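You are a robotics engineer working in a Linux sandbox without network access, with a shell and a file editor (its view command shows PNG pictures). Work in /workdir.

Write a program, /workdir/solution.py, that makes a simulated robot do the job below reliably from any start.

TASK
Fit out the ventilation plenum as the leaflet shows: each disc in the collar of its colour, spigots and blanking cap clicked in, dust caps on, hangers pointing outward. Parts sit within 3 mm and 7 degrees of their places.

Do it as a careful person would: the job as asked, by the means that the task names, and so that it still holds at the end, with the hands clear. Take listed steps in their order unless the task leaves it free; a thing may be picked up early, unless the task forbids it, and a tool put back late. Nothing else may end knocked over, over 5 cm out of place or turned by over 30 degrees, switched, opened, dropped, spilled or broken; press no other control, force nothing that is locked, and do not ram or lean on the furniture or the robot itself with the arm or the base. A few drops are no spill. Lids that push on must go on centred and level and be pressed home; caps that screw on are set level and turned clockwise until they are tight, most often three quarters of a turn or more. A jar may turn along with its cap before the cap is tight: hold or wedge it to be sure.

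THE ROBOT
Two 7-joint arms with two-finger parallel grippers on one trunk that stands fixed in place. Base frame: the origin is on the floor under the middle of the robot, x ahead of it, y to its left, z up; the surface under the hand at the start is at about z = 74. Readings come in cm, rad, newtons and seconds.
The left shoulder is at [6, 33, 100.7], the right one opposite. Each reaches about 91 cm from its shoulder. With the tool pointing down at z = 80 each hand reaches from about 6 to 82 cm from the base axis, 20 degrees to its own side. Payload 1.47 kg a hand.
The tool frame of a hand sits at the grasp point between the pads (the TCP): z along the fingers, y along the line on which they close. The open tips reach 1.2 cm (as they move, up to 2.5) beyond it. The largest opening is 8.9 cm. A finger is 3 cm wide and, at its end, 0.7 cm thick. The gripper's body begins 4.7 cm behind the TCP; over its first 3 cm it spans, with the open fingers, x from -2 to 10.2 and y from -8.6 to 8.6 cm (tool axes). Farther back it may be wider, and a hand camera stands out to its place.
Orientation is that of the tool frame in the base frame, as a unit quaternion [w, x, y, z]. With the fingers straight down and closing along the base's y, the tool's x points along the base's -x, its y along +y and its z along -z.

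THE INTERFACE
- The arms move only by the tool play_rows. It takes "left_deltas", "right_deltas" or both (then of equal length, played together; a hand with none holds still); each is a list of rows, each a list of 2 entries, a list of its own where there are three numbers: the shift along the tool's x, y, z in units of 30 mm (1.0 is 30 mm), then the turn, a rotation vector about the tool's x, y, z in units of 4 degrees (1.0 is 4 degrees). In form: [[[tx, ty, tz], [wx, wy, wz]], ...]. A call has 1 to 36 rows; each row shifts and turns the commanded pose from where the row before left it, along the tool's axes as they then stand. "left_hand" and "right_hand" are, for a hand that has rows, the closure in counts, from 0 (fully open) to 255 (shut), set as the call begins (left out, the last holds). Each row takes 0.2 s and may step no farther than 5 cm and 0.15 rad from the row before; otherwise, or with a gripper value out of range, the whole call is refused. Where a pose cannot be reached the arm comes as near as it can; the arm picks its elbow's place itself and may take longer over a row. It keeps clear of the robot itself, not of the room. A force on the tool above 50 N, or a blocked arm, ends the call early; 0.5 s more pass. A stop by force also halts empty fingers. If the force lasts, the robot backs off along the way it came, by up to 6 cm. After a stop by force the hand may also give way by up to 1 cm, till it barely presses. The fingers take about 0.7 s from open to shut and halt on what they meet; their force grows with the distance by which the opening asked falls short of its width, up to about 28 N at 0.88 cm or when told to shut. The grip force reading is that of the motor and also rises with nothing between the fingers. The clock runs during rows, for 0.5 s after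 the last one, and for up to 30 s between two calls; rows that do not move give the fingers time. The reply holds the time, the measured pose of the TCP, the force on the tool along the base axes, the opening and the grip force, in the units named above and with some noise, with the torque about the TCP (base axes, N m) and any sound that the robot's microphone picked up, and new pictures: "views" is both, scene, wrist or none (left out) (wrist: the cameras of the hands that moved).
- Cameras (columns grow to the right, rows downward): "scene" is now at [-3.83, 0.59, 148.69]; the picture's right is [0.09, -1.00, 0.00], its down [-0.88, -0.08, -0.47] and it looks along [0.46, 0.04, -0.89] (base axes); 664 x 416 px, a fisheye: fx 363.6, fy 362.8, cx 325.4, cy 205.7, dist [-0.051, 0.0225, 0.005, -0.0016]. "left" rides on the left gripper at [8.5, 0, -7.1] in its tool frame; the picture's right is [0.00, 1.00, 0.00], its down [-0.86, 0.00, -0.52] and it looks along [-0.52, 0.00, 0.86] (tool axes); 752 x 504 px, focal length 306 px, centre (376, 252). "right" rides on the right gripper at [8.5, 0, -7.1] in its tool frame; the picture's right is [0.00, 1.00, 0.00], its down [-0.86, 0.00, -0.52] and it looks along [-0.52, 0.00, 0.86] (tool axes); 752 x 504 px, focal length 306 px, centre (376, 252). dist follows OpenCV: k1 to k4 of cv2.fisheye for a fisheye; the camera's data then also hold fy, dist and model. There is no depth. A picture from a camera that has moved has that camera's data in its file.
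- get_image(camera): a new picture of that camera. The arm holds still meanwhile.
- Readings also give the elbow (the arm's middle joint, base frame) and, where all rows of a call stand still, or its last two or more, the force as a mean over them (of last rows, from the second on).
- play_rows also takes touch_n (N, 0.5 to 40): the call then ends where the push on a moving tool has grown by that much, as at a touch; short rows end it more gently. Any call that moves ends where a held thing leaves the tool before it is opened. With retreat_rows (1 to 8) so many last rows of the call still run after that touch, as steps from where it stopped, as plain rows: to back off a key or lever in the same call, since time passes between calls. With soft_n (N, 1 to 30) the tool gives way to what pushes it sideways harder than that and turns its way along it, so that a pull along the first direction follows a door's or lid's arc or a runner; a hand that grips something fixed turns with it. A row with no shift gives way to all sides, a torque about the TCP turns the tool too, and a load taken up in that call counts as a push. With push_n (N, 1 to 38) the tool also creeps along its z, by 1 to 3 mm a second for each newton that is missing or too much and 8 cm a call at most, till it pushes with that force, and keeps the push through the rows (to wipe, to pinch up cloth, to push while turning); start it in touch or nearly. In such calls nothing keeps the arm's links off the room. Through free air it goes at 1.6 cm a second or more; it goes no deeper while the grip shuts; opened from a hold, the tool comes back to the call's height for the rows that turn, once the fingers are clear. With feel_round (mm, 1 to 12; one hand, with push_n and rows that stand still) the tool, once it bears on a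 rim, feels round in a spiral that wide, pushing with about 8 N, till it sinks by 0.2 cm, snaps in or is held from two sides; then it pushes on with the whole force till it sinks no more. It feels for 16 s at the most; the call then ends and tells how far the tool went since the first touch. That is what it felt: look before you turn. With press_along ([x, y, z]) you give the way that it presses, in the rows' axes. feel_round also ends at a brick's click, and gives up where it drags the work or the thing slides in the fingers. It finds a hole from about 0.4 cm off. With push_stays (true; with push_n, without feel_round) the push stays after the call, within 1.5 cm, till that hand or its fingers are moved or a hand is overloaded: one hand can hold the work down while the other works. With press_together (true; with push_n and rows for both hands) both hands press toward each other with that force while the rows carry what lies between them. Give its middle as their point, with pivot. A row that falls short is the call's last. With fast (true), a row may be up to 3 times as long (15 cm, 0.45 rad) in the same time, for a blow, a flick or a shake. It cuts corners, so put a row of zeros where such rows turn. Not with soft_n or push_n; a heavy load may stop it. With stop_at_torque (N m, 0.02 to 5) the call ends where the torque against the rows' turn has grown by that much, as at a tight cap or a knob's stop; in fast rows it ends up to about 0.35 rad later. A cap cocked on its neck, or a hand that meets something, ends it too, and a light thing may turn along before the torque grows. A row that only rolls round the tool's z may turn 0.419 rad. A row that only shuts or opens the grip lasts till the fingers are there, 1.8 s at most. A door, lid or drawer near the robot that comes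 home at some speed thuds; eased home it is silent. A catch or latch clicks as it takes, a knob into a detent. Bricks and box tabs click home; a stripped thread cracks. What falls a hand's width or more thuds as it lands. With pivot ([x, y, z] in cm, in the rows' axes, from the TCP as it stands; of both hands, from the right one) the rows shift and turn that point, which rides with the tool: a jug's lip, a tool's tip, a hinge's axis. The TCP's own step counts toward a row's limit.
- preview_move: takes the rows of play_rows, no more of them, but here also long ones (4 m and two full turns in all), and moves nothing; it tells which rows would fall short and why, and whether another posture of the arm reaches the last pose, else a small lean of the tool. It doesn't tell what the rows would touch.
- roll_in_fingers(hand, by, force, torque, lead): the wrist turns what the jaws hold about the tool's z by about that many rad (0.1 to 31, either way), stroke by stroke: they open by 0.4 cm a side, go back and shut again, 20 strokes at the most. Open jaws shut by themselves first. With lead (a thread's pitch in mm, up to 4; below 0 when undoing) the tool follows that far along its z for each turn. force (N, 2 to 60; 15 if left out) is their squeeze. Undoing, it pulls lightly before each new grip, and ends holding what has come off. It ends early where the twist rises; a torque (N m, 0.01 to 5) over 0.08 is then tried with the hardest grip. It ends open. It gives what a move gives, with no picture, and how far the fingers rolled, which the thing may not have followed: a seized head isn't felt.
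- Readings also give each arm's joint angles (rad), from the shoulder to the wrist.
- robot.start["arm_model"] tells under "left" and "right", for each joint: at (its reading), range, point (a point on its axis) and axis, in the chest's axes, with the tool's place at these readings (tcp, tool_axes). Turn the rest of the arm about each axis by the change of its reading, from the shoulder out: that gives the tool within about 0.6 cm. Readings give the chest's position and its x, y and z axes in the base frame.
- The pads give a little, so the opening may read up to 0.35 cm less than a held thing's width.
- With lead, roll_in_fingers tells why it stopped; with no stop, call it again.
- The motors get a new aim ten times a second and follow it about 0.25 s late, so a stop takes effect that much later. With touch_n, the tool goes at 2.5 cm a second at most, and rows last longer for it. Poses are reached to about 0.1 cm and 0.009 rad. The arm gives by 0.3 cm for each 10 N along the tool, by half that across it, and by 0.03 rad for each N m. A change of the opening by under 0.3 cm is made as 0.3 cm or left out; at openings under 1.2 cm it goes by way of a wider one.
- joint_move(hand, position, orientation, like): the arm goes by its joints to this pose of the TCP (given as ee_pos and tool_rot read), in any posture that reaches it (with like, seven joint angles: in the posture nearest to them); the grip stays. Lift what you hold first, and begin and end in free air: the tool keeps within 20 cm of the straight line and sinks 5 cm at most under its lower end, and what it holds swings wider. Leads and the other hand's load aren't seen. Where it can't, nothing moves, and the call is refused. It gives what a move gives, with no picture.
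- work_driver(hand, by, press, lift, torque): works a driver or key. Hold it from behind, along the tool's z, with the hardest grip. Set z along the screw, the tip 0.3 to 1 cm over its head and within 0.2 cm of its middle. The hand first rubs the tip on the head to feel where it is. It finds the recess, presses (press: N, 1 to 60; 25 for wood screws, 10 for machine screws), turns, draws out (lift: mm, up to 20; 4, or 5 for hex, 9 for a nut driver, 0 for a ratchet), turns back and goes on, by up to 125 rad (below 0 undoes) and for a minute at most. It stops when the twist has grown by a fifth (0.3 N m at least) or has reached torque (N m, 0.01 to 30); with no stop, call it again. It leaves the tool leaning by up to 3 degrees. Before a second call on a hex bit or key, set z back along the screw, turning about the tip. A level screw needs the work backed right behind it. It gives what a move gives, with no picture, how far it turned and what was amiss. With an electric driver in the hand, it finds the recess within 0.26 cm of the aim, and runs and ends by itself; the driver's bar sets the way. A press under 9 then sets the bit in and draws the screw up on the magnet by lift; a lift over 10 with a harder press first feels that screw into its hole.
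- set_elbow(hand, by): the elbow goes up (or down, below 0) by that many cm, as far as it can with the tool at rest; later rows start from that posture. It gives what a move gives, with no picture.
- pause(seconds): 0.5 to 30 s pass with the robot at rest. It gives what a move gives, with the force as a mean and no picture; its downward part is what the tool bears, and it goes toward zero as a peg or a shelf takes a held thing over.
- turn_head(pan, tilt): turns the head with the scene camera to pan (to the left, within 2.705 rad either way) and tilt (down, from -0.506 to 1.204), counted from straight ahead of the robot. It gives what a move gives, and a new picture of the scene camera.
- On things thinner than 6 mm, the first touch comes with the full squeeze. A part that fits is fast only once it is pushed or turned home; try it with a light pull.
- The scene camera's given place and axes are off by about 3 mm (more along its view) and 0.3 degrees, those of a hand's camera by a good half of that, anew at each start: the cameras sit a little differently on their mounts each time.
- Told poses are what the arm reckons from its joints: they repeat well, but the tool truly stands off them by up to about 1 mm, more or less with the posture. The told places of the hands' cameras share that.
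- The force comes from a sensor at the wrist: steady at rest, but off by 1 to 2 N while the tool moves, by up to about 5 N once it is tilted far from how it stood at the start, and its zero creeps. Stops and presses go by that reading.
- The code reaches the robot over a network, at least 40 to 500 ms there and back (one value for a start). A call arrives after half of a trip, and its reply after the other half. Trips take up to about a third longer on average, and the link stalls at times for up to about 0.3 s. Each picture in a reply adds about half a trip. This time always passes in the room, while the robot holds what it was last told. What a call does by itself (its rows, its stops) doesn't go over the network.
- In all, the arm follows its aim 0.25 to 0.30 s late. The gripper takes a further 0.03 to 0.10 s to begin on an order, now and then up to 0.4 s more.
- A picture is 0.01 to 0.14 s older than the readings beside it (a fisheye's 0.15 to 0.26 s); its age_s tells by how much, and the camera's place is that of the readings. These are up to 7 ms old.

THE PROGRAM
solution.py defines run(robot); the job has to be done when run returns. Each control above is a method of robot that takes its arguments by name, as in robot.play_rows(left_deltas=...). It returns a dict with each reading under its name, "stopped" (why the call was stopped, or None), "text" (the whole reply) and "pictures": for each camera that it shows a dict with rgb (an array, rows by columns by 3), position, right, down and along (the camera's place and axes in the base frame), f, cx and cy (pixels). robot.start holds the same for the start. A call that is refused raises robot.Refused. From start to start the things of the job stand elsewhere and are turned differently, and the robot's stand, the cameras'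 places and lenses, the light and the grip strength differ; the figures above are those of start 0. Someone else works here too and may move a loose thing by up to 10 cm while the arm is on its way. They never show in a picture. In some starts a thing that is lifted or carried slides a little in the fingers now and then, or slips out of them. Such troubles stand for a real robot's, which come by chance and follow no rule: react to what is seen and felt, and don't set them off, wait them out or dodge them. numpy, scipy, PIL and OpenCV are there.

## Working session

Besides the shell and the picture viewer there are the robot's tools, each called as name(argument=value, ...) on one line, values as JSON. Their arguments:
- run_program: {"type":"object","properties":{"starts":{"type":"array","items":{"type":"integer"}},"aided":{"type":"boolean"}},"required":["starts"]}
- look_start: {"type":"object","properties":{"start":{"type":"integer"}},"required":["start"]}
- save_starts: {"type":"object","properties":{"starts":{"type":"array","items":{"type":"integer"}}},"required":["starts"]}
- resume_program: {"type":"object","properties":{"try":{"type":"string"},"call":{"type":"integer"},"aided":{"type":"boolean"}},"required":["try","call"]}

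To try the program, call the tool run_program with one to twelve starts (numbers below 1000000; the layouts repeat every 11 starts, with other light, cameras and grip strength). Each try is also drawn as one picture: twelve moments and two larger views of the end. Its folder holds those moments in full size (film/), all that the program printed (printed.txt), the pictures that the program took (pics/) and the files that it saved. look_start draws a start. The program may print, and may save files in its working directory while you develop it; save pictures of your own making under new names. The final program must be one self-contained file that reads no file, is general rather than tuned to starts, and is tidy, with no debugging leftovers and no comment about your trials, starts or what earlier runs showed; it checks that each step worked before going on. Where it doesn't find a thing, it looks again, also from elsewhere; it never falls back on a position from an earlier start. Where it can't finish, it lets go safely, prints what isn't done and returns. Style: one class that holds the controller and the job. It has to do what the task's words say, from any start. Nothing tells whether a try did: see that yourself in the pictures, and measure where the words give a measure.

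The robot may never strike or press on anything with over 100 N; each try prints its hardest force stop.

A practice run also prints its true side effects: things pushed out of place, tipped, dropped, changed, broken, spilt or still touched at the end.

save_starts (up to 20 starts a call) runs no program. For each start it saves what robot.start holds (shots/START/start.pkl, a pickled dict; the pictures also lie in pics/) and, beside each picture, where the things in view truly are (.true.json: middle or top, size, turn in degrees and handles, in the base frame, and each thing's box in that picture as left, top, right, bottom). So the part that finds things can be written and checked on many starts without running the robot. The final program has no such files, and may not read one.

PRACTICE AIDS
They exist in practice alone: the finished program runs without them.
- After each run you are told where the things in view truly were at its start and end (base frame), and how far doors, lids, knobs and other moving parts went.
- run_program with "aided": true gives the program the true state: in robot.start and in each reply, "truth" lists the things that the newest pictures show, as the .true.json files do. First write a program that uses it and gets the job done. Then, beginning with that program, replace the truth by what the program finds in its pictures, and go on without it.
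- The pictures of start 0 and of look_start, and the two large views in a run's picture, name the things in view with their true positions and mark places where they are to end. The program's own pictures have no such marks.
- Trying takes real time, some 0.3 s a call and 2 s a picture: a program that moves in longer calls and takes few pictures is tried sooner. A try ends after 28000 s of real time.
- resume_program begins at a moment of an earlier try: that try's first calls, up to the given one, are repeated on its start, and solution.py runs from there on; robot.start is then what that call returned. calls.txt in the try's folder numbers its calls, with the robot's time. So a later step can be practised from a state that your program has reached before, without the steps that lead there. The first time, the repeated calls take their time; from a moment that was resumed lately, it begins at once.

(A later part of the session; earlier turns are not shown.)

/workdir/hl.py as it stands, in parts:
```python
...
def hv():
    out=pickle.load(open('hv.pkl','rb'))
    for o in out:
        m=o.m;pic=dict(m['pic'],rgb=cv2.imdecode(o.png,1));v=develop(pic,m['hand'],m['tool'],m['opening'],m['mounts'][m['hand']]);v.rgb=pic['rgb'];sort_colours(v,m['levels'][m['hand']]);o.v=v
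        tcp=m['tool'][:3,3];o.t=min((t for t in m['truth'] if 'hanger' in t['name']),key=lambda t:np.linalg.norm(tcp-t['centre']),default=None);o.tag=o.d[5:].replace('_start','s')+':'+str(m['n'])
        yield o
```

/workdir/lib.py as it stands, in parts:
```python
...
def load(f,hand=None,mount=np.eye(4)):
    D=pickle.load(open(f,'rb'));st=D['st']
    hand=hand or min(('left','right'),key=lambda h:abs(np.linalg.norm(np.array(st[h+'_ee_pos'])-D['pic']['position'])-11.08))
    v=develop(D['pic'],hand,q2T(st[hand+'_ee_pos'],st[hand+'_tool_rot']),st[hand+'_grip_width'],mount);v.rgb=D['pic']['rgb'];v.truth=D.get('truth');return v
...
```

```bash
cd /workdir && cat hl.py u29.py u27.py dbg.py mk.sh ed.py
```

```text
from lib import *
def hv():
    out=pickle.load(open('hv.pkl','rb'))
    for o in out:
        m=o.m;pic=dict(m['pic'],rgb=cv2.imdecode(o.png,1));v=develop(pic,m['hand'],m['tool'],m['opening'],m['mounts'][m['hand']]);v.rgb=pic['rgb'];sort_colours(v,m['levels'][m['hand']]);o.v=v
        tcp=m['tool'][:3,3];o.t=min((t for t in m['truth'] if 'hanger' in t['name']),key=lambda t:np.linalg.norm(tcp-t['centre']),default=None);o.tag=o.d[5:].replace('_start','s')+':'+str(m['n'])
        yield o
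from hl import *
ims=[]
for o in hv():
    if o.kind=='held' and o.t and o.t['tilt']<=1 and len(ims)<12 and o.d>'runs/023':
        b,T=truth_pose(dict(o.t,tilt=0));im=draw(o.v,[(HANGER,T)],w=380,h=480,S=2);cv2.putText(im,o.tag,(3,14),0,.5,(255,255,0),1);ims.append(im)
sheet('v/a.png',ims,4)
import re,glob,sys,numpy as np
for f in sorted(glob.glob('runs/*/log.txt')):
    if f[5:8]<sys.argv[1]: continue
    on=False;line=''
    for l in open(f):
        s=l[12:].strip()
        if s.startswith('insert('): on='hanger' in s;line=f[5:-8]+' '+l[:4].strip();home=None
        if not on: continue
        if s.startswith('prior'):
            m=re.search(r'err \[(.*)\] yaw (\S+) tilt (\S+)',s);line+=f" P{[round(float(x)*10) for x in m[1].split()]}t{m[3]}".replace(', ',',') if m else ' P?'
        elif s.startswith('in_hand'):
            m=re.search(r'in_hand \[(.*?)\].*err \[(.*)\] yaw (\S+) tilt (\S+)',s)
            if m: line+=f" x{float(m[1].split()[0]):.0f} H{[round(float(x)*10) for x in m[2].split()]}t{m[4]}".replace(', ',',')
        elif s.startswith('= line_up'):
            m=re.search(r'\((\S+),(\S+),(\S+) y\S+ t(\S+)\)',s);home=np.array(m.groups()[:3],float);line+=f" {'+' if 0 else ''}L{180-float(m[4]):.0f}"
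        elif s.startswith('. play') and ('touch_n' in s or 'push_n' in s) and home is not None:
            m=re.search(r'> (\w) \[(.*?)\] F\[(.*?)\]',s);p=np.array(m[2].split(),float);F=np.array(m[3].split(','),float)
            line+=f" {'F' if 'feel' in s else 't' if 'touch_n' in s else 'p'}{p[2]-home[2]:.1f}"+(f'{np.round(F).astype(int).tolist()}'.replace(', ',',') if 'push_n' in s else '')+('!' if 'limit' in s else '')
        elif s.startswith('fit') and line.endswith('S'): line+=s.split('sup ')[1][1:]
        elif s.startswith('sits('): line+=' S'
        elif s.startswith('TRUE') and 'col' in s:
            m=re.search(r'err \[(.*)\] yaw (\S+) tilt (\S+) col (\S+)',s);line+=f" E{[round(float(x)*10) for x in m[1].split()]}c{m[4]}".replace(', ',',')
        elif s.startswith(('plan(','do_step','= do_step','!!','look_around')): print(line+(' '+s[:50] if s[:2]=='!!' else ''));on=False


# ======== development only
import pickle, time, os, traceback, resource
np.set_printoptions(precision=2, suppress=True, linewidth=200)
RESUME = None
STOP = 99999
def yaw_of(T): return math.degrees(math.atan2(T[1, 0], T[0, 0]))
def fmt(T): return f"({T[0,3]:.2f},{T[1,3]:.2f},{T[2,3]:.2f} y{yaw_of(T):.0f} t{tilt_of(T):.1f})"
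def brief(x):
    if isinstance(x, np.ndarray): return fmt(x) if x.shape == (4, 4) else str(np.round(x, 2)) if x.size < 8 else f'arr{x.shape}'
    if isinstance(x, Record):
        if hasattr(x, 'moves'): return f'drag({x.cost:.1f} {x.hand} {fmt(x.source.pose)} -> {fmt(x.moves[-1] @ x.source.pose)})'
        if hasattr(x, 'cost'): return f"plan({x.cost:.1f}" + (f" {x.hand} {x.source.part.colour} {x.source.part.name} {fmt(x.source.pose)} -> {fmt(x.goal)} {'seat' if x.target.seat else 'VIA'} w{x.grip.width} lean {180-tilt_of(x.source.pose@x.grasp):.0f})" if hasattr(x, 'hand') else ')')
        if hasattr(x, 'name'): return f"{x.colour} {x.name} {fmt(x.pose)}"
        return 'rec'
    if isinstance(x, (list, tuple)): return f'[{len(x)}]'
    if isinstance(x, float): return f'{x:.2f}'
    return str(x)[:60]
_fit = fit
LOG = open('log.txt', 'w', buffering=1)
def fit(views, body, T, slack, *a, **k):
    Q, s = _fit(views, body, T, slack, *a, **k)
    if JOB.stack and JOB.stack[-1] not in ('take_stock', 'find_workplace'): JOB.log(f'fit {fmt(T)} -> {fmt(Q)} sup {s:.2f}')
    return Q, s
class Debug(PlenumJob):
    n, stack, truth = 0, [], None
    def log(self, s): LOG.write(f"{self.n:4d} {self.state['time_s']:6.1f} {' ' * len(self.stack)}{s}\n")
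    def call(self, control, **arguments):
        opts = ' '.join(f'{k}={brief(v)}' for k, v in arguments.items() if k not in ('fast', 'press_along', 'orientation', 'like', 'hand', 'position'))
        try: r = super().call(control, **arguments)
        except self.robot.Refused as x:
            self.log(f'. {control} {opts} REFUSED {x}'); raise
        self.n += 1
        if self.n > STOP: raise KeyboardInterrupt
        extra = ' | '.join(l[:260] for l in r['text'].splitlines() if l.startswith(('heard', 'stopped', 'the ', 'row ')) or 'short' in l)
        if 'truth' in r and control == 'get_image': self.truth = r['truth']
        if control == 'get_image':
            pickle.dump(dict(n=self.n, hand=self.hand, tool=self.tool(), opening=self.reading('grip_width'), mounts=self.mounts, levels=self.bench_levels, truth=r.get('truth'), stack=list(self.stack),
                             pic={k: v for k, v in r['pictures'][arguments['camera']].items() if k != 'rgb'}, plenum=self.plenum and self.plenum.pose,
                             held=self.held and (self.held.part.name, self.held.in_hand), things=[(getattr(t, 'name', None), t.pose) for t in self.things()]), META); META.flush()
        self.log(f". {control[:4]} {opts.replace('_deltas','')} > {self.hand[0]} {self.tool()[:3,3]} F{self.reading('contact_force')} w{self.reading('grip_width')}" + (f" q{np.round(self.reading('joint angles'),1)} e{np.round(self.reading('elbow'))}" if arguments.get('fast') else '') + f" {extra}")
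        return r
    def true_of(self, name, T):
        body = list(KINDS[name].bodies.values())[0]; mid = body.middle if name != 'hanger' else np.array([1.5, 0, 4.25]); c = apply(T, mid)
        ts = [t for t in self.truth or [] if name in t['name']]
        if not ts: return ''
        t = min(ts, key=lambda t: np.linalg.norm(c - t['centre'])); per = {'hanger': 360, 'disc': 60, 'spigot': 15}.get(name, 180)
        return f"TRUE err {c - t['centre']} yaw {(yaw_of(T) - t['yaw'] + per / 2) % per - per / 2:.1f} tilt {tilt_of(T):.1f}/{t['tilt']}"
    def after(self, m, a, out):
        if m == 'locate': self.log(self.true_of(a[0].name, a[0].pose))
        if m == 'measure_held': self.log(f'in_hand {self.held.in_hand[:3,3]} ' + self.true_of(self.held.part.name, a[0].tool @ self.held.in_hand))
        if m == 'sits': self.log(self.true_of(a[0].name, a[0].pose) + f' col {coloured(a[1], a[0], self.things()):.2f}')
        if m == 'take_stock': self.log(f'parts {len(self.parts)} ' + '; '.join(brief(p) for p in self.parts if lookup(a[1], cells_of(middle_of(p)))))
        if m == 'find_workplace': self.log('fixtures ' + ' '.join(fmt(f.pose) for f in self.fixtures))
        if m in ('find_workplace', 'insert', 'set_down', 'look_around'):
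            def strip(p): return p and Record(name=p.name, colour=p.colour, pose=p.pose)
            pickle.dump(dict(n=self.n, arms=self.arms, mounts=self.mounts, hand=self.hand, bench=np.packbits(self.bench), levels=self.bench_levels, fixtures=self.fixtures, parts=[strip(p) for p in self.parts],
                             seats=[Record(**{**vars(s), 'part': strip(s.part)}) for s in self.seats]), open(f'state_{self.n}.pkl', 'wb'))
    def find_workplace(self):
        if not RESUME: return super().find_workplace()
        D = pickle.load(open(RESUME, 'rb'))
        def dress(p): return p and new_part(p.name, p.colour, p.pose)
        self.n, self.arms, self.mounts, self.hand, self.bench_levels, self.fixtures = (D[k] for k in ('n', 'arms', 'mounts', 'hand', 'levels', 'fixtures'))
        self.bench = np.unpackbits(D['bench']).reshape(MAP_SIZE) > 0; self.fixtures = [Record(body=b, pose=f.pose) for b, f in zip((PLENUM, LEAFLET_ROOM, RACK), self.fixtures)]; self.plenum = self.fixtures[0]; self.parts = [dress(p) for p in D['parts']]; self.seats = D['seats']
        for s in self.seats: s.part = dress(s.part)
        self.doubt = D.get('doubt')
def wrap(m):
    f = getattr(Debug, m)
    def g(self, *a, **k):
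        if m == 'measure_held': self.log('prior ' + self.true_of(self.held.part.name, a[0].tool @ self.held.in_hand).replace('TRUE', 'SLIDE'))
        self.log(f"{m}({', '.join(map(brief, a))})"); self.stack.append(m); t0 = time.process_time()
        try: out = f(self, *a, **k)
        except Exception as x:
            self.stack.pop(); self.log(f'!! {m}: {x!r}'); raise
        self.stack.pop(); dt = time.process_time() - t0
        if out is not None and not isinstance(out, list) or dt > 3: self.log(f'= {m}: {brief(out)} cpu {dt:.1f}')
        self.after(m, a, out)
        return out
    setattr(Debug, m, g)
for m in '''park find_workplace take_stock look_around views_of_bench righting way_out detour plan locate pick measure_held let_go set_down line_up enter press_home insert sits do_step
 drag recover inspect review reseat free_hand'''.split():
    if hasattr(Debug, m): wrap(m)
def run(robot):
    global JOB, META
    META = open('meta.pkl', 'wb'); JOB = Debug(robot)
    try: JOB.run()
    except KeyboardInterrupt: print('stopped')
    except Exception: print(traceback.format_exc()[-1500:])
    print('t', JOB.state['time_s'], 'calls', JOB.n, 'cpu', round(time.process_time()), 'MB', resource.getrusage(0).ru_maxrss // 1024)
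#!/bin/bash
# mk.sh [final | resume-state-file]
cd /workdir
if [ "$1" = final ]; then cat src/*.py > solution.py; else cat src/*.py dbg.py > solution.py; [ -n "$1" ] && sed -i "s#^RESUME = None#RESUME = '$(realpath $1)'#" solution.py; fi
python3 -m py_compile solution.py && echo built
def sub(f,a,b,n=1):
    s=open(f).read();assert s.count(a)>=1,(f,a);assert n==0 or s.count(a)==1,('many',f,a);open(f,'w').write(s.replace(a,b))
def between(f,a,b,new):
    s=open(f).read();i=s.index(a);j=s.index(b,i) if b else len(s);open(f,'w').write(s[:i]+new+s[j:])
H,S,V,M,A,J=['src/'+n for n in ('00_head.py','10_shapes.py','20_vision.py','30_maps.py','40_arm.py','50_job.py')]
```

```bash
cd /workdir && cat lib.py && python3 u27.py 023 && sed -n '/^  *3[0-9] /,/^  *60 /p' runs/027_start38/log.txt | cut -c1-230 | head -90
```

```text
import glob,pickle,os,time,sys
exec(''.join(open(f).read() for f in sorted(glob.glob('/workdir/src/*.py'))))
np.set_printoptions(precision=2,suppress=True,linewidth=200)
def q2T(p,q):
    q=np.array(q,float);q/=np.linalg.norm(q);s=np.linalg.norm(q[1:]);return pose(p,q[1:]/max(s,1e-12)*2*math.atan2(s,q[0]))
def load(f,hand=None,mount=np.eye(4)):
    D=pickle.load(open(f,'rb'));st=D['st']
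    hand=hand or min(('left','right'),key=lambda h:abs(np.linalg.norm(np.array(st[h+'_ee_pos'])-D['pic']['position'])-11.08))
    v=develop(D['pic'],hand,q2T(st[hand+'_ee_pos'],st[hand+'_tool_rot']),st[hand+'_grip_width'],mount);v.rgb=D['pic']['rgb'];v.truth=D.get('truth');return v
def draw(v,items,c=None,w=400,h=400,S=3,others=(),mask=False):
    c=project(v,apply(items[0][1],items[0][0].middle)) if c is None else np.array(c)
    rgb=v.rgb.copy()
    if mask: rgb[~v.free,2]=120
    M=np.array([[S,0,w/2-c[0]*S],[0,S,h/2-c[1]*S]]);im=cv2.warpAffine(rgb,M,(w,h),flags=cv2.INTER_CUBIC)
    for b,T in items:
        t=edge_terms(v,b,T,others,1.5)
        for u,s in zip(project(v,t.points),t.support):
            q=np.int32(np.round(M@[u[0],u[1],1]))
            if 0<=q[0]<w-1 and 0<=q[1]<h-1: im[q[1]:q[1]+2,q[0]:q[0]+2]=(0,255,255) if s>.4 else (255,0,255)
    return im
def sheet(f,ims,cols):
    ims=list(ims)+[ims[0]*0]*(-len(ims)%cols)
    cv2.imwrite(f,np.vstack([np.hstack(ims[i:i+cols]) for i in range(0,len(ims),cols)])[:,:,::-1])
def yaw(T): return math.degrees(math.atan2(T[1,0],T[0,0]))
def truth_pose(t):
    n=t['name'];b=DISC if 'disc' in n else DUST_CAP if 'dust' in n else BLANKING_CAP if 'black' in n else SPIGOT if 'spig' in n else HANGER
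    R=spin('z',t['yaw'])@spin('y',t['tilt']);return b,pose(t['centre'])@R@pose(-(b.middle if b is not HANGER else np.array([1.5,0,4.25])))
def metas(d):
    out=[];f=open(d+'/meta.pkl','rb')
    while True:
        try: out.append(dict(pickle.load(f),i=len(out)))
        except EOFError: return out
def mview(d,m):
    import json
    f=min(glob.glob(f"{d}/pics/*_{m['hand']}.json"),key=lambda f:np.abs(np.array(json.load(open(f))['position'])-m['pic']['position']).sum()*100+abs(int(os.path.basename(f).split('_')[0])-m['n'])*.01)[:-4]+'png'
    pic=dict(m['pic'],rgb=cv2.imread(f)[:,:,::-1].copy());v=develop(pic,m['hand'],m['tool'],m['opening'],m['mounts'][m['hand']]);v.rgb=pic['rgb'];v.truth=m['truth']
    if m['hand'] in m['levels']: sort_colours(v,m['levels'][m['hand']])
    return v
def topview(v,T,r=3.2,S=50):
    g=(grid(np.arange(2*r*S),np.arange(2*r*S))/S-r)[:,::-1];P=apply(T,np.column_stack([g[:,0],-g[:,1],np.zeros(len(g))]));n=int(2*r*S)
    return cv2.remap(v.rgb,project(v,P).reshape(n,n,2).astype(np.float32),None,cv2.INTER_CUBIC)
023_start22 37 P[0,0,-1]t0.4/3 x4 H[0,0,-1]t0.3/3 L32 t3.1 p1.2[1,-2,0] p0.6[1,-3,0] S.52 E[-2,2,1]c0.99
023_start22 53 P[0,0,-2]t0.3/0 x5 H[0,2,0]t2.7/0 L34 t3.5 p3.5[-1,0,9] F-0.1[0,-1,1] t-0.1 p-0.1[-1,0,3] S.49 E[-2,-1,1]c0.77
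026_start30 49 P[0,0,-3]t0.1/1 x5 H[0,0,-3]t0.1/1 L37 t-0.2 p-0.2[0,3,3] S.46 E[0,-2,0]c0.71
026_start30 73 P[0,0,-3]t0.3/0 x5 H[0,0,-3]t0.4/0 L37 t-0.2 p-0.2[-2,3,4] S.50 E[-1,0,0]c1.00
026_start31 60 P[0,0,-3]t0.3/1 x5 H[0,2,-2]t2.9/1 L34 t3.4 p3.4[-2,1,8] F-0.2[0,0,1] t-0.2 p-0.2[-2,0,5] S.52 E[-2,-1,0]c0.78
026_start31 87 P[0,0,-2]t0.3/0 x5 H[-1,0,-2]t0.5/0 L37 t-0.2 p-0.2[1,1,4] S.56 E[0,2,0]c1.00
026_start32 48 P[0,-1,-4]t0.3/1 x5 H[-1,1,-2]t3.4/1 L34 t1.1 p-0.2[-1,3,4] p-0.2[1,3,3] S.57 E[0,-1,-1]c0.77
026_start32 73 P[0,-2,-2]t0.3/1 x5 H[0,-2,-2]t0.6/1 L37 t0.7 p-0.1[-1,-3,7] p-0.1[-1,-4,5] S.45 E[0,2,-1]c1.00
026_start33 37 P[0,0,-1]t0.0/3 x5 H[0,0,-2]t0.5/3 L32 t3.4 p3.4[-2,-2,10] F0.3[1,2,-3] t0.1 p-0.0[2,1,4] S.44 E[0,2,0]c1.00
026_start33 64 P[0,2,-1]t0.3/4 x5 H[0,2,-2]t0.6/4 L37 t3.4 p3.4[-3,0,10] F-0.2[0,0,1] t-0.2 p-0.2[-2,1,6] S.56 E[0,-1,0]c0.72
026_start34 74 P[0,-2,-3]t0.4/0 x5 H[0,-2,-3]t0.3/0 L37 t-0.1 p-0.1[0,0,4] S.56 E[-1,1,-1]c1.00
026_start34 96 P[0,1,-3]t0.1/4 x5 H[0,1,-3]t0.2/4 L37 t3.0 p1.2[0,3,0] p0.8[0,3,2] S.47 E[0,-2,-1]c0.88
026_start35 87 P[0,0,-2]t0.2/0 x5 H[0,0,-2]t0.2/0 L37 t-0.1 p-0.1[-2,0,4] S.53 E[0,1,0]c0.99
026_start35 111 P[0,0,-2]t0.2/1 x5 H[0,1,-1]t3.3/1 L34 t3.4 p3.4[-3,1,9] F-0.2[0,0,0] t-0.2 p-0.2[-2,0,5] S.52 E[-1,-2,0]c0.81
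027_start36 58 P[1,0,-3]t0.2/0 x5 H[1,-3,-3]t0.2/0 L37 t-0.3 p-1.0[0,-2,0] S.48 E[1,2,-1]c1.00
027_start36 80 P[1,-1,-3]t0.3/0 x5 H[1,0,-4]t2.6/0 L34 t-0.3 p-0.3[-2,2,4] S.52 E[-1,-1,-1]c0.80
027_start37 37 P[0,0,-3]t0.3/0 x5 H[0,0,-3]t0.2/0 L37 t-0.3 p-0.3[0,1,4] S.51 E[0,1,0]c0.99
027_start37 52 P[0,0,-1]t0.2/1 x-5 H[0,0,-1]t0.2/1 L37 t-0.1 p-0.1[-1,-1,5] S.53 E[0,-2,0]c0.97
027_start38 38 P[-1,0,1]t0.3/2 x-6 H[-1,5,-1]t3.6/2 L48 t4.3 p4.3[-2,-3,10] F3.6[2,0,7] t3.4 P[-1,15,-4]t0.6/24 x-6 H[-1,20,-9]t2.4/24 L45 t3.9 p3.7[1,1,8] F-2.0[0,-1,2] t-0.3 p-2.0[0,-1,-1] S.38 E[-29,-86,57]c0.60
027_start38 63 P[-1,2,3]t0.3/2 x-6 H[0,1,3]t0.3/2 L47 t0.4 p0.4[-2,1,9] p0.4[-1,1,5] S.72 E[-1,0,0]c0.99
027_start39 63 P[1,-1,-2]t0.3/3 x5 H[0,-1,-2]t0.7/3 L37 t3.4 p3.4[-2,-1,9] F-0.2[1,1,0] t-0.2 p-0.2[0,0,4] S.46 E[-1,2,0]c0.99
027_start39 89 P[1,2,-1]t0.2/3 x5 H[1,2,-1]t0.4/3 L37 t3.5 p3.5[-3,1,8] F-0.1[-1,0,1] t-0.1 p-0.1[-2,0,5] S.42 E[-1,-1,0]c0.73
027_start40 43 P[0,-2,-2]t0.1/1 x5 H[0,-2,-2]t0.5/1 L37 t-0.3 p-0.3[-1,0,4] S.56 E[1,-1,2]c0.81
027_start40 65 P[-1,0,-1]t0.3/3 x5 H[0,0,-2]t0.6/3 L32 t2.9 p1.3[-1,-3,0] p0.6[-1,-4,0] S.46 E[1,2,2]c0.99
027_start41 47 P[0,1,-2]t0.4/1 x5 H[0,0,-3]t0.1/1 L37 t-0.3 p-0.3[-1,1,5] S.48 E[1,-2,0]c0.86
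027_start41 73 P[0,-1,-3]t0.2/1 x5 H[0,-1,-3]t0.4/1 L37 t-0.1 p-0.1[-1,2,5] S.46 E[0,0,0]c0.99
027_start42 60 P[0,0,-4]t0.1/0 x5 H[0,-1,-3]t0.2/0 L37 t-0.2 p-0.2[-1,-1,4] S.52 E[0,2,-1]c1.00
027_start42 84 P[0,0,-4]t0.4/1 x5 H[1,1,0]t0.7/1 L37 t1.0 p0.1[-3,2,10] p0.1[-1,2,3] S.45 E[0,-1,-1]c0.74
027_start43 49 P[0,0,-3]t0.2/0 x5 H[0,1,-3]t3.1/0 L34 t2.4 p2.4[-3,1,10] p2.4[-1,0,4] S.06 E[97,-53,57]c0.03 S.16 E[97,-53,57]c0.45 !! insert: RuntimeError('the part is not in its se
027_start43 123 P[-1,-1,-2]t0.4/3 x5 H[-1,-2,-2]t0.9/3 L32 t-0.1 p-0.1[-1,-1,4] S.55 E[0,-2,0]c0.84
027_start43 149 P[-1,-1,-4]t0.1/0 x5 H[0,-1,-4]t0.5/0 L37 t-0.3 p-0.3[-1,2,4] S.54 E[0,0,0]c0.99
  30   50.3  . play left=[6] left_hand=0 > l [ 46.41  53.71 107.17] F[-0.1, -0.5, 0.2] w8.87 q[-1.1 -0.4  0.5  2.1  0.2  1.1 -0.2] e[  6.  27. 130.] 
  31   50.3  . get_ camera=left > l [ 46.41  53.71 107.17] F[-0.1, -0.5, 0.2] w8.87 
  31   50.3  take_stock([14], arr(600, 370))
  31   50.3  = take_stock: None cpu 14.3
  31   50.3  parts 18 orange disc (77.12,-13.48,74.00 y5 t0.0); purple disc (69.60,51.52,73.96 y8 t0.0); yellow disc (70.64,30.07,73.97 y-3 t0.0); blue disc (46.02,44.12,73.96 y25 t0.0); green disc (57.10,-27.46,73.99 y40 t0.0); r
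  31   50.3 = find_workplace: None cpu 18.3
  31   50.3 fixtures (57.51,9.00,73.99 y-0 t0.0) (81.03,14.79,74.05 y-5 t0.0) (66.21,-17.50,74.00 y0 t0.0)
  31   50.3 do_step(hanger)
  31   50.3  plan([2])
  31   50.3  = plan: plan(4.7 right grey hanger (62.65,-25.48,74.26 y-40 t71.3) -> (57.52,22.85,76.94 y90 t0.0) seat w4.0 lean 24) cpu 0.6
  31   50.3  pick(plan(4.7 right grey hanger (62.65,-25.48,74.26 y-40 t71.3) -> (57.52,22.85,76.94 y90 t0.0) seat w4.0 lean 24))
  31   50.3   park()
  32   69.6    . play left=[5] > l [ 31.06  38.   110.98] F[0.2, 0.1, 0.0] w8.87 q[-0.8 -0.8  0.4  2.2  0.3  1.7 -0.5] e[ -5.  19. 124.] 
  33   71.4    . join  > l [ 31.01  38.04 110.99] F[0.1, 0.1, 0.1] w8.87 
  34   74.4   . play right=[10] right_hand=99 > r [ 68.79 -31.78  86.74] F[0.5, -0.5, 1.6] w5.39 q[-0.2  1.1  0.3  0.6 -0.   1.8  0.7] e[ 35. -36. 108.] 
  34   74.4   locate(grey hanger (62.65,-25.48,74.26 y-40 t71.3))
  35   74.4    . get_ camera=right > r [ 68.79 -31.78  86.74] F[0.5, -0.5, 1.6] w5.39 
  35   74.4    fit (62.75,-25.48,74.26 y-40 t71.3) -> (62.90,-25.46,74.81 y-40 t73.6) sup 0.62
  35   74.4    fit (62.80,-25.35,74.19 y-41 t71.3) -> (62.71,-25.45,74.20 y-40 t71.3) sup 0.49
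  35   74.4   TRUE err [0.01 0.   0.07] yaw 1.5 tilt 73.6/75
  36   76.8   . play right=[4] > r [ 68.88 -30.67  82.53] F[0.0, -0.3, 1.0] w5.39 q[-0.2  1.   0.3  0.9 -0.   1.5  0.7] e[ 33. -37. 111.] 
  37   80.0   . play right=[12] touch_n=6 > r [ 68.86 -30.62  77.53] F[0.6, 0.0, 1.4] w5.39 
  38   82.2   . play right=[1] right_hand=254 > r [ 68.87 -30.61  77.55] F[0.3, 0.1, 1.9] w4.0 
  38   82.2  = pick: (57.52,22.85,76.94 y90 t0.0) cpu 0.3
  38   82.2  insert(grey hanger (57.52,22.85,76.94 y90 t0.0), (57.52,22.85,76.94 y90 t0.0))
  38   82.2   line_up((57.52,22.85,76.94 y90 t0.0), 10)
  39   88.2    . play right=[25] > r [57.77 22.62 92.89] F[0.0, -1.9, -0.2] w4.0 q[ 0.   1.1  1.   1.4 -0.2  0.5 -1. ] e[ 33. -28. 113.] 
  40   88.2    . get_ camera=right > r [57.77 22.62 92.89] F[0.0, -1.9, -0.2] w4.0 
  40   88.2    prior SLIDE err [-0.14 -0.    0.1 ] yaw 0.7 tilt 0.3/2
  40   88.2    measure_held(rec, 10)
  40   88.2     fit (57.74,23.65,84.29 y90 t2.8) -> (57.74,23.75,84.29 y89 t3.6) sup 0.73
  40   88.2    in_hand [-6.06 -0.01  6.21] TRUE err [-0.13  0.48 -0.08] yaw 0.5 tilt 3.6/2
  40   88.2    fit (57.51,9.00,73.99 y-0 t0.0) -> (57.49,9.06,73.99 y-0 t0.0) sup 0.60
  40   88.2   = line_up: (57.49,22.32,85.60 y90 t131.9) cpu 0.1
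  40   88.2   enter((57.49,22.32,85.60 y90 t131.9))
  41   90.6    . play right=[4] > r [57.51 22.31 91.49] F[0.3, -1.9, -0.7] w4.0 q[ 0.   1.   1.   1.4 -0.2  0.5 -0.9] e[ 32. -27. 113.] 
  42   92.6    . play right=[14] touch_n=4 > r [57.53 22.38 89.93] F[-0.5, -1.3, 0.0] w4.0 stopped in row 6 (right hand): the force on the tool changed by as much as was asked; the commanded pose now lies on the row's line, as far
  43   94.7    . play right=[6] push_n=10 > r [57.58 22.35 89.93] F[-1.7, -3.0, 9.7] w4.0 
  44  111.7    . play right=[6] push_n=10 feel_round=5 > r [57.36 21.94 89.17] F[1.8, -0.4, 7.3] w4.0 the right tool went since the first touch: [-0.2, -0.4, -0.76]
  45  113.2    . play right=[9] touch_n=6 > r [57.36 22.21 88.95] F[1.0, 0.5, -0.5] w4.0 stopped in row 3 (right hand): the force on the tool changed by as much as was asked; the commanded pose now lies on the row's line, as far a
  45  113.2   = enter: False cpu 0.1
  45  113.2   line_up((57.52,22.85,76.94 y90 t0.0), 3)
  46  114.7    . play right=[3] > r [57.51 22.2  93.43] F[-0.3, -1.7, -0.7] w4.0 q[ 0.1  1.   1.   1.4 -0.2  0.5 -0.9] e[ 32. -27. 114.] 
  47  114.7    . get_ camera=right > r [57.51 22.2  93.43] F[-0.3, -1.7, -0.7] w4.0 
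  47  114.7    prior SLIDE err [-0.1   1.54 -0.4 ] yaw -0.0 tilt 0.6/24
  47  114.7    measure_held(rec, 3)
  47  114.7     fit (57.49,23.33,84.19 y90 t2.4) -> (57.49,23.34,84.18 y90 t2.4) sup 0.58
  47  114.7    in_hand [-6.06 -0.    7.08] TRUE err [-0.1   1.96 -0.91] yaw 0.0 tilt 2.4/24
  47  114.7    fit (57.51,9.00,73.99 y-0 t0.0) -> (57.51,9.04,74.00 y-0 t0.0) sup 0.65
  47  114.7   = line_up: (57.51,22.14,86.23 y90 t134.9) cpu 0.1
  47  114.7   enter((57.51,22.14,86.23 y90 t134.9))
  48  117.0    . play right=[4] > r [57.58 22.15 92.12] F[0.1, -1.6, -0.7] w4.0 q[ 0.1  1.   1.   1.4 -0.2  0.5 -0.9] e[ 32. -27. 114.] 
  49  119.2    . play right=[14] touch_n=4 > r [57.5  22.2  90.13] F[0.1, -1.7, -0.5] w4.0 stopped in row 7 (right hand): the force on the tool changed by as much as was asked; the commanded pose now lies on the row's line, as far
  50  121.2    . play right=[6] push_n=10 > r [57.5  22.42 89.92] F[0.7, 0.9, 7.6] w4.0 
  51  128.7    . play right=[6] push_n=10 feel_round=5 > r [57.62 22.32 84.18] F[-0.4, -0.6, 1.7] w4.0 the right tool went since the first touch: [0.14, -0.12, -5.66] | stopped in row 6 (right hand): it sank and bears again, or is
  52  130.3    . play right=[4] touch_n=6 > r [57.64 22.28 85.94] F[-0.2, -1.6, -1.1] w4.0 
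  52  130.3   = enter: True cpu 0.1
  52  130.3   press_home()
  53  132.3    . play right=[6] push_n=5 > r [57.67 22.28 84.22] F[-0.5, -1.4, -0.8] w4.0 
  53  132.3   = press_home: True cpu 0.0
  53  132.3   let_go((57.52,22.85,76.94 y90 t0.0))
  54  133.6    . play right=[1] right_hand=99 > r [57.67 22.29 84.27] F[-0.4, -1.0, 0.5] w5.45 
  55  135.0    . play right=[3] > r [57.62 22.34 94.2 ] F[-0.7, -1.7, -0.9] w5.45 q[ 0.1  0.9  0.9  1.3 -0.2  0.6 -0.9] e[ 31. -26. 116.] 
  55  135.0   = let_go: grey hanger (57.52,22.85,76.94 y90 t0.0) cpu 0.0
  56  135.0   . get_ camera=right > r [57.62 22.34 94.2 ] F[-0.7, -1.7, -0.9] w5.45 
  56  135.0   sits(grey hanger (57.52,22.85,76.94 y90 t0.0), [1])
  56  135.0    fit (57.52,22.85,76.94 y90 t0.0) -> (57.44,22.76,76.93 y90 t0.2) sup 0.38
  56  135.0   = sits: True cpu 0.0
  56  135.0   TRUE err [-2.88 -8.65  5.69] yaw -162.0 tilt 0.0/90 col 0.60
  56  135.0  plan([1])
  56  135.0  = plan: plan(4.5 right grey hanger (50.71,-25.60,74.22 y-131 t71.3) -> (57.51,-4.85,76.94 y-90 t0.0) seat w4.0 lean 24) cpu 0.0
  56  135.0  pick(plan(4.5 right grey hanger (50.71,-25.60,74.22 y-131 t71.3) -> (57.51,-4.85,76.94 y-90 t0.0) seat w4.0 lean 24))
  56  135.0   park()
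  57  139.2    . play right=[13] > r [ 30.96 -37.96 111.05] F[-0.8, 0.1, -0.1] w5.45 q[-0.9 -0.8  0.4  2.2  0.3  1.7 -0.6] e[ -4. -18. 124.] 
  58  141.2    . join  > r [ 31.03 -37.99 110.92] F[-0.1, 0.2, -0.1] w5.45 
  59  145.1   . play right=[15] right_hand=99 > r [ 44.34 -32.7   86.88] F[-0.6, -0.8, -0.7] w5.45 q[-0.6 -0.3  0.5  2.7  0.8  0.6  1.5] e[  4. -29. 130.] 
  59  145.1   locate(grey hanger (50.71,-25.60,74.22 y-131 t71.3))
  60  145.1    . get_ camera=right > r [ 44.34 -32.7   86.88] F[-0.6, -0.8, -0.7] w5.45 
```

```bash
cd /workdir && export OMP_NUM_THREADS=1 OPENBLAS_NUM_THREADS=1 && cat > u30.py <<'E'
from hl import *
import json
f=glob.glob('shots/0/pics/*scene.true.json')+glob.glob('shots/0/*scene.true.json')
print(f)
for t in json.load(open(f[0])) if isinstance(json.load(open(f[0])),list) else json.load(open(f[0])).values():
    print(str(t)[:400]) if 'hanger' in str(t) or 'plenum' in str(t) or 'rack' in str(t) else 0
for o in hv():
    if o.t: print(o.tag,o.kind,{k:v for k,v in o.t.items() if k in('centre','size','yaw','tilt')},np.round(o.m['held'][1][:3,3],1) if o.m['held'] else '')
E
python3 u30.py | head -130
```

```text
['shots/0/pics/000_scene.true.json']
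[{'name': 'green restrictor disc', 'centre': [40.9, -5.2, 75.1], 'size': [5.0, 5.0, 2.2], 'yaw': -78.0, 'tilt': 0, 'foot_top_z': [74.0, 76.2], 'box': [359, 177, 380, 196]}, {'name': 'red dust cap', 'centre': [31.7, -7.2, 75.6], 'size': [5.8, 5.8, 3.3], 'yaw': 161.0, 'tilt': 0, 'foot_top_z': [74.0, 77.3], 'box': [364, 207, 390, 231]}, {'name': 'blue restrictor disc', 'centre': [23.7, 16.4, 75.1], '
018s3:141 held {'centre': [62.7, -16.2, 89.1], 'size': [3.0, 4.0, 8.5], 'yaw': -90.0, 'tilt': 3} [5.1 0.  7. ]
018s3:150 sits {'centre': [62.6, -16.5, 81.2], 'size': [3.0, 4.0, 8.5], 'yaw': -90.0, 'tilt': 2} 
018s3:173 held {'centre': [62.6, 14.4, 88.9], 'size': [3.0, 4.0, 8.5], 'yaw': 90.0, 'tilt': 3} [5.1 0.  6.9]
018s3:182 sits {'centre': [62.5, 14.5, 81.2], 'size': [3.0, 4.0, 8.5], 'yaw': 90.0, 'tilt': 2} 
018s4:77 held {'centre': [47.6, -6.4, 89.3], 'size': [3.0, 4.0, 8.5], 'yaw': -90.0, 'tilt': 1} [5.1 0.  6.9]
018s4:84 sits {'centre': [47.6, -6.5, 81.2], 'size': [3.0, 4.0, 8.5], 'yaw': -90.0, 'tilt': 2} 
018s4:107 held {'centre': [47.5, 24.3, 89.2], 'size': [3.0, 4.0, 8.5], 'yaw': 90.0, 'tilt': 0} [-4.6 -0.   7.3]
018s4:113 sits {'centre': [47.5, 24.4, 81.2], 'size': [3.0, 4.0, 8.5], 'yaw': 90.0, 'tilt': 0} 
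018s6:75 held {'centre': [52.6, 19.5, 89.2], 'size': [3.0, 4.0, 8.5], 'yaw': 90.0, 'tilt': 1} [5.1 0.  6.9]
018s6:81 sits {'centre': [52.6, 19.5, 81.2], 'size': [3.0, 4.0, 8.5], 'yaw': 90.0, 'tilt': 2} 
018s6:89 held {'centre': [52.6, -11.3, 89.0], 'size': [3.0, 4.0, 8.5], 'yaw': -90.0, 'tilt': 1} [5.1 0.  7. ]
018s6:98 sits {'centre': [52.6, -11.5, 81.2], 'size': [3.0, 4.0, 8.5], 'yaw': -90.0, 'tilt': 2} 
019s11:80 held {'centre': [42.7, 29.4, 89.0], 'size': [3.0, 4.0, 8.5], 'yaw': 90.0, 'tilt': 4} [5.  0.  6.8]
019s11:89 sits {'centre': [42.5, 29.5, 81.2], 'size': [3.0, 4.0, 8.5], 'yaw': 90.0, 'tilt': 2} 
019s11:113 held {'centre': [42.5, -1.6, 89.1], 'size': [3.0, 4.0, 8.5], 'yaw': -90.0, 'tilt': 1} [4.5 0.  7.3]
019s11:119 sits {'centre': [42.6, -1.5, 81.2], 'size': [3.0, 4.0, 8.5], 'yaw': -90.0, 'tilt': 2} 
019s15:154 held {'centre': [47.6, -6.3, 88.9], 'size': [3.0, 4.0, 8.5], 'yaw': -90.0, 'tilt': 2} [-6.3 -0.   5.4]
019s15:160 sits {'centre': [47.6, -6.5, 81.2], 'size': [3.0, 4.0, 8.5], 'yaw': -90.0, 'tilt': 2} 
019s15:194 held {'centre': [47.6, 24.5, 88.8], 'size': [3.0, 4.0, 8.5], 'yaw': 90.0, 'tilt': 3} [-4.5 -0.   7.4]
019s15:201 sits {'centre': [47.5, 24.5, 81.2], 'size': [3.0, 4.0, 8.5], 'yaw': 90.0, 'tilt': 0} 
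019s18:93 held {'centre': [42.4, -11.2, 89.2], 'size': [3.0, 4.0, 8.5], 'yaw': -90.0, 'tilt': 1} [5.1 0.  6.9]
019s18:99 sits {'centre': [42.5, -11.5, 81.2], 'size': [3.0, 4.0, 8.5], 'yaw': -90.0, 'tilt': 2} 
019s18:117 held {'centre': [42.5, 19.4, 89.2], 'size': [3.0, 4.0, 8.5], 'yaw': 90.0, 'tilt': 0} [5.1 0.  6.9]
019s18:123 sits {'centre': [42.5, 19.5, 81.2], 'size': [3.0, 4.0, 8.5], 'yaw': 90.0, 'tilt': 0} 
020s12:62 held {'centre': [57.5, -21.5, 89.2], 'size': [3.0, 4.0, 8.5], 'yaw': -90.0, 'tilt': 1} [5.2 0.  6.8]
020s12:69 sits {'centre': [57.5, -21.5, 81.2], 'size': [3.0, 4.0, 8.5], 'yaw': -90.0, 'tilt': 2} 
020s12:86 held {'centre': [57.6, 9.5, 89.1], 'size': [3.0, 4.0, 8.5], 'yaw': 90.0, 'tilt': 1} [5. 0. 7.]
020s12:95 sits {'centre': [57.6, 9.5, 81.2], 'size': [3.0, 4.0, 8.5], 'yaw': 90.0, 'tilt': 0} 
020s13:91 held {'centre': [57.5, -16.6, 89.3], 'size': [3.0, 4.0, 8.5], 'yaw': -90.0, 'tilt': 1} [5.  0.  6.9]
020s13:98 sits {'centre': [57.5, -16.5, 81.2], 'size': [3.0, 4.0, 8.5], 'yaw': -90.0, 'tilt': 2} 
020s13:136 held {'centre': [57.4, 14.5, 89.1], 'size': [3.0, 4.0, 8.5], 'yaw': 91.0, 'tilt': 3} [5.1 0.  7.2]
020s13:143 sits {'centre': [57.6, 14.5, 81.2], 'size': [3.0, 4.0, 8.5], 'yaw': 90.0, 'tilt': 2} 
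020s14:59 held {'centre': [62.5, -16.5, 89.2], 'size': [3.0, 4.0, 8.5], 'yaw': -91.0, 'tilt': 1} [5.1 0.  6.9]
020s14:65 sits {'centre': [62.6, -16.5, 81.2], 'size': [3.0, 4.0, 8.5], 'yaw': -90.0, 'tilt': 2} 
020s14:82 held {'centre': [62.4, 14.6, 89.2], 'size': [3.0, 4.0, 8.5], 'yaw': 90.0, 'tilt': 0} [5.1 0.  7. ]
020s14:88 sits {'centre': [62.6, 14.5, 81.2], 'size': [3.0, 4.0, 8.5], 'yaw': 90.0, 'tilt': 1} 
020s16:40 held {'centre': [57.6, 24.5, 88.8], 'size': [3.0, 4.0, 8.5], 'yaw': 90.0, 'tilt': 1} [-6.3 -0.   5.7]
020s16:46 sits {'centre': [57.6, 24.5, 81.2], 'size': [3.0, 4.0, 8.5], 'yaw': 90.0, 'tilt': 2} 
020s16:55 held {'centre': [57.7, -6.2, 88.8], 'size': [3.0, 4.0, 8.5], 'yaw': -90.0, 'tilt': 1} [-6.  -0.   5.9]
020s16:62 sits {'centre': [57.6, -6.5, 81.2], 'size': [3.0, 4.0, 8.5], 'yaw': -90.0, 'tilt': 2} 
020s17:62 held {'centre': [52.6, -11.3, 89.0], 'size': [3.0, 4.0, 8.5], 'yaw': -90.0, 'tilt': 3} [5.1 0.  7. ]
020s17:71 sits {'centre': [52.5, -11.5, 81.2], 'size': [3.0, 4.0, 8.5], 'yaw': -90.0, 'tilt': 2} 
020s17:87 held {'centre': [52.5, 19.7, 88.8], 'size': [3.0, 4.0, 8.5], 'yaw': 90.0, 'tilt': 4} [5. 0. 7.]
020s17:93 sits {'centre': [52.6, 19.5, 81.2], 'size': [3.0, 4.0, 8.5], 'yaw': 90.0, 'tilt': 2} 
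020s19:48 held {'centre': [57.4, 9.6, 89.1], 'size': [3.0, 4.0, 8.5], 'yaw': 90.0, 'tilt': 1} [5.1 0.  6.9]
020s19:54 sits {'centre': [57.5, 9.5, 81.2], 'size': [3.0, 4.0, 8.5], 'yaw': 90.0, 'tilt': 1} 
020s19:71 held {'centre': [57.4, -21.2, 89.2], 'size': [3.0, 4.0, 8.5], 'yaw': -90.0, 'tilt': 1} [5. 0. 7.]
020s19:77 sits {'centre': [57.6, -21.5, 81.2], 'size': [3.0, 4.0, 8.5], 'yaw': -90.0, 'tilt': 2} 
023s22:39 held {'centre': [42.5, -1.3, 89.2], 'size': [3.0, 4.0, 8.5], 'yaw': -90.0, 'tilt': 3} [4.5 0.  7.2]
023s22:46 sits {'centre': [42.6, -1.5, 81.2], 'size': [3.0, 4.0, 8.5], 'yaw': -90.0, 'tilt': 2} 
023s22:55 held {'centre': [42.4, 29.4, 89.2], 'size': [3.0, 4.0, 8.5], 'yaw': 90.0, 'tilt': 0} [5.2 0.  6.9]
023s22:64 sits {'centre': [42.6, 29.5, 81.2], 'size': [3.0, 4.0, 8.5], 'yaw': 90.0, 'tilt': 2} 
026s30:51 held {'centre': [57.4, 9.3, 89.2], 'size': [3.0, 4.0, 8.5], 'yaw': 90.0, 'tilt': 1} [5.  0.  6.9]
026s30:57 sits {'centre': [57.5, 9.5, 81.2], 'size': [3.0, 4.0, 8.5], 'yaw': 90.0, 'tilt': 2} 
026s30:75 held {'centre': [57.5, -21.4, 89.0], 'size': [3.0, 4.0, 8.5], 'yaw': -90.0, 'tilt': 0} [5.1 0.  7. ]
026s30:81 sits {'centre': [57.5, -21.4, 81.2], 'size': [3.0, 4.0, 8.5], 'yaw': -90.0, 'tilt': 1} 
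026s31:62 held {'centre': [57.5, 24.4, 89.2], 'size': [3.0, 4.0, 8.5], 'yaw': 90.0, 'tilt': 1} [5. 0. 7.]
026s31:71 sits {'centre': [57.6, 24.5, 81.2], 'size': [3.0, 4.0, 8.5], 'yaw': 90.0, 'tilt': 2} 
026s31:89 held {'centre': [57.5, -6.4, 89.0], 'size': [3.0, 4.0, 8.5], 'yaw': -90.0, 'tilt': 0} [5.1 0.  6.9]
026s31:95 sits {'centre': [57.5, -6.5, 81.2], 'size': [3.0, 4.0, 8.5], 'yaw': -90.0, 'tilt': 1} 
026s32:50 held {'centre': [62.7, 14.4, 89.1], 'size': [3.0, 4.0, 8.5], 'yaw': 89.0, 'tilt': 1} [5.  0.  7.1]
026s32:57 sits {'centre': [62.5, 14.5, 81.2], 'size': [3.0, 4.0, 8.5], 'yaw': 90.0, 'tilt': 2} 
026s32:75 held {'centre': [62.5, -16.1, 89.0], 'size': [3.0, 4.0, 8.5], 'yaw': -90.0, 'tilt': 1} [5.1 0.  7. ]
026s32:82 sits {'centre': [62.5, -16.5, 81.2], 'size': [3.0, 4.0, 8.5], 'yaw': -90.0, 'tilt': 2} 
026s33:39 held {'centre': [42.4, -1.3, 88.9], 'size': [3.0, 4.0, 8.5], 'yaw': -89.0, 'tilt': 3} [4.6 0.  7.3]
026s33:48 sits {'centre': [42.6, -1.5, 81.2], 'size': [3.0, 4.0, 8.5], 'yaw': -90.0, 'tilt': 2} 
026s33:66 held {'centre': [42.6, 29.2, 88.9], 'size': [3.0, 4.0, 8.5], 'yaw': 90.0, 'tilt': 4} [5.  0.  6.9]
026s33:75 sits {'centre': [42.6, 29.5, 81.2], 'size': [3.0, 4.0, 8.5], 'yaw': 90.0, 'tilt': 2} 
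026s34:76 held {'centre': [57.5, -21.3, 88.9], 'size': [3.0, 4.0, 8.5], 'yaw': -90.0, 'tilt': 0} [5.1 0.  7. ]
026s34:82 sits {'centre': [57.6, -21.5, 81.2], 'size': [3.0, 4.0, 8.5], 'yaw': -90.0, 'tilt': 1} 
026s34:98 held {'centre': [57.6, 9.3, 88.9], 'size': [3.0, 4.0, 8.5], 'yaw': 90.0, 'tilt': 4} [5.1 0.  6.9]
026s34:105 sits {'centre': [57.5, 9.5, 81.2], 'size': [3.0, 4.0, 8.5], 'yaw': 90.0, 'tilt': 2} 
026s35:89 held {'centre': [57.4, -16.5, 89.2], 'size': [3.0, 4.0, 8.5], 'yaw': -90.0, 'tilt': 0} [5.1 0.  6.9]
026s35:95 sits {'centre': [57.5, -16.5, 81.2], 'size': [3.0, 4.0, 8.5], 'yaw': -90.0, 'tilt': 2} 
026s35:113 held {'centre': [57.5, 14.4, 89.2], 'size': [3.0, 4.0, 8.5], 'yaw': 90.0, 'tilt': 1} [5.2 0.  6.9]
026s35:122 sits {'centre': [57.6, 14.5, 81.2], 'size': [3.0, 4.0, 8.5], 'yaw': 90.0, 'tilt': 2} 
027s36:60 held {'centre': [62.5, -16.3, 89.2], 'size': [3.0, 4.0, 8.5], 'yaw': -90.0, 'tilt': 0} [5.1 0.  6.9]
027s36:66 sits {'centre': [62.5, -16.5, 81.2], 'size': [3.0, 4.0, 8.5], 'yaw': -90.0, 'tilt': 2} 
027s36:82 held {'centre': [62.5, 14.6, 89.1], 'size': [3.0, 4.0, 8.5], 'yaw': 90.0, 'tilt': 0} [5.1 0.  6.9]
027s36:88 sits {'centre': [62.6, 14.5, 81.2], 'size': [3.0, 4.0, 8.5], 'yaw': 90.0, 'tilt': 2} 
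027s37:39 held {'centre': [47.3, -6.5, 89.2], 'size': [3.0, 4.0, 8.5], 'yaw': -90.0, 'tilt': 0} [5.1 0.  6.9]
027s37:45 sits {'centre': [47.5, -6.5, 81.2], 'size': [3.0, 4.0, 8.5], 'yaw': -90.0, 'tilt': 0} 
027s37:54 held {'centre': [47.7, 24.2, 89.2], 'size': [3.0, 4.0, 8.5], 'yaw': 90.0, 'tilt': 1} [-5.1 -0.   6.9]
027s37:60 sits {'centre': [47.5, 24.5, 81.2], 'size': [3.0, 4.0, 8.5], 'yaw': 90.0, 'tilt': 2} 
027s38:40 held {'centre': [57.9, 24.5, 88.7], 'size': [3.0, 4.0, 8.5], 'yaw': 89.0, 'tilt': 2} [-6.3 -0.   5.4]
027s38:47 held {'centre': [57.6, 22.7, 89.4], 'size': [3.0, 4.0, 8.5], 'yaw': 90.0, 'tilt': 24} [-6.1 -0.   6.2]
027s38:56 sits {'centre': [60.4, 33.0, 75.5], 'size': [3.0, 4.0, 8.5], 'yaw': -108.0, 'tilt': 90} 
027s38:65 held {'centre': [57.5, -6.5, 88.6], 'size': [3.0, 4.0, 8.5], 'yaw': -90.0, 'tilt': 2} [-5.9 -0.   6. ]
027s38:72 sits {'centre': [57.6, -6.4, 81.2], 'size': [3.0, 4.0, 8.5], 'yaw': -90.0, 'tilt': 0} 
027s39:65 held {'centre': [52.5, -11.2, 89.1], 'size': [3.0, 4.0, 8.5], 'yaw': -90.0, 'tilt': 3} [5.1 0.  6.9]
027s39:74 sits {'centre': [52.6, -11.5, 81.2], 'size': [3.0, 4.0, 8.5], 'yaw': -90.0, 'tilt': 2} 
027s39:91 held {'centre': [52.5, 19.3, 88.9], 'size': [3.0, 4.0, 8.5], 'yaw': 91.0, 'tilt': 3} [5. 0. 7.]
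027s39:100 sits {'centre': [52.6, 19.5, 81.2], 'size': [3.0, 4.0, 8.5], 'yaw': 90.0, 'tilt': 2} 
027s40:45 held {'centre': [42.6, 19.5, 89.2], 'size': [3.0, 4.0, 8.5], 'yaw': 90.0, 'tilt': 1} [5.1 0.  7. ]
027s40:51 sits {'centre': [42.5, 19.5, 81.2], 'size': [3.0, 4.0, 8.5], 'yaw': 90.0, 'tilt': 1} 
027s40:67 held {'centre': [42.7, -11.4, 89.2], 'size': [3.0, 4.0, 8.5], 'yaw': -90.0, 'tilt': 3} [4.6 0.  7.3]
027s40:74 sits {'centre': [42.5, -11.5, 81.2], 'size': [3.0, 4.0, 8.5], 'yaw': -90.0, 'tilt': 2} 
027s41:49 held {'centre': [57.6, 9.3, 89.1], 'size': [3.0, 4.0, 8.5], 'yaw': 90.0, 'tilt': 1} [5.1 0.  6.9]
027s41:55 sits {'centre': [57.5, 9.5, 81.2], 'size': [3.0, 4.0, 8.5], 'yaw': 90.0, 'tilt': 1} 
027s41:75 held {'centre': [57.6, -21.3, 89.2], 'size': [3.0, 4.0, 8.5], 'yaw': -90.0, 'tilt': 1} [5.1 0.  6.9]
027s41:81 sits {'centre': [57.6, -21.4, 81.2], 'size': [3.0, 4.0, 8.5], 'yaw': -90.0, 'tilt': 0} 
027s42:62 held {'centre': [57.6, -6.3, 89.1], 'size': [3.0, 4.0, 8.5], 'yaw': -90.0, 'tilt': 0} [5.1 0.  7. ]
027s42:68 sits {'centre': [57.5, -6.5, 81.2], 'size': [3.0, 4.0, 8.5], 'yaw': -90.0, 'tilt': 2} 
027s42:86 held {'centre': [57.4, 24.5, 89.2], 'size': [3.0, 4.0, 8.5], 'yaw': 90.0, 'tilt': 1} [5.1 0.  6.9]
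027s42:93 sits {'centre': [57.5, 24.5, 81.2], 'size': [3.0, 4.0, 8.5], 'yaw': 90.0, 'tilt': 2} 
027s43:51 held {'centre': [62.5, 14.2, 89.2], 'size': [3.0, 4.0, 8.5], 'yaw': 90.0, 'tilt': 0} [5. 0. 7.]
027s43:58 sits {'centre': [52.9, 19.6, 75.5], 'size': [3.0, 4.0, 8.5], 'yaw': 1.0, 'tilt': 90} 
027s43:61 sits {'centre': [52.9, 19.6, 75.5], 'size': [3.0, 4.0, 8.5], 'yaw': 1.0, 'tilt': 90} 
027s43:63 sits {'centre': [52.9, 19.6, 75.5], 'size': [3.0, 4.0, 8.5], 'yaw': 1.0, 'tilt': 90} 
027s43:65 sits {'centre': [52.9, 19.6, 75.5], 'size': [3.0, 4.0, 8.5], 'yaw': 1.0, 'tilt': 90} 
027s43:125 held {'centre': [62.6, 14.4, 89.1], 'size': [3.0, 4.0, 8.5], 'yaw': 90.0, 'tilt': 3} [4.6 0.  7.4]
027s43:131 sits {'centre': [62.6, 14.5, 81.2], 'size': [3.0, 4.0, 8.5], 'yaw': 90.0, 'tilt': 2} 
027s43:151 held {'centre': [62.7, -16.3, 89.3], 'size': [3.0, 4.0, 8.5], 'yaw': -90.0, 'tilt': 0} [5.  0.  6.9]
027s43:157 sits {'centre': [62.6, -16.4, 81.2], 'size': [3.0, 4.0, 8.5], 'yaw': -90.0, 'tilt': 0} 
```

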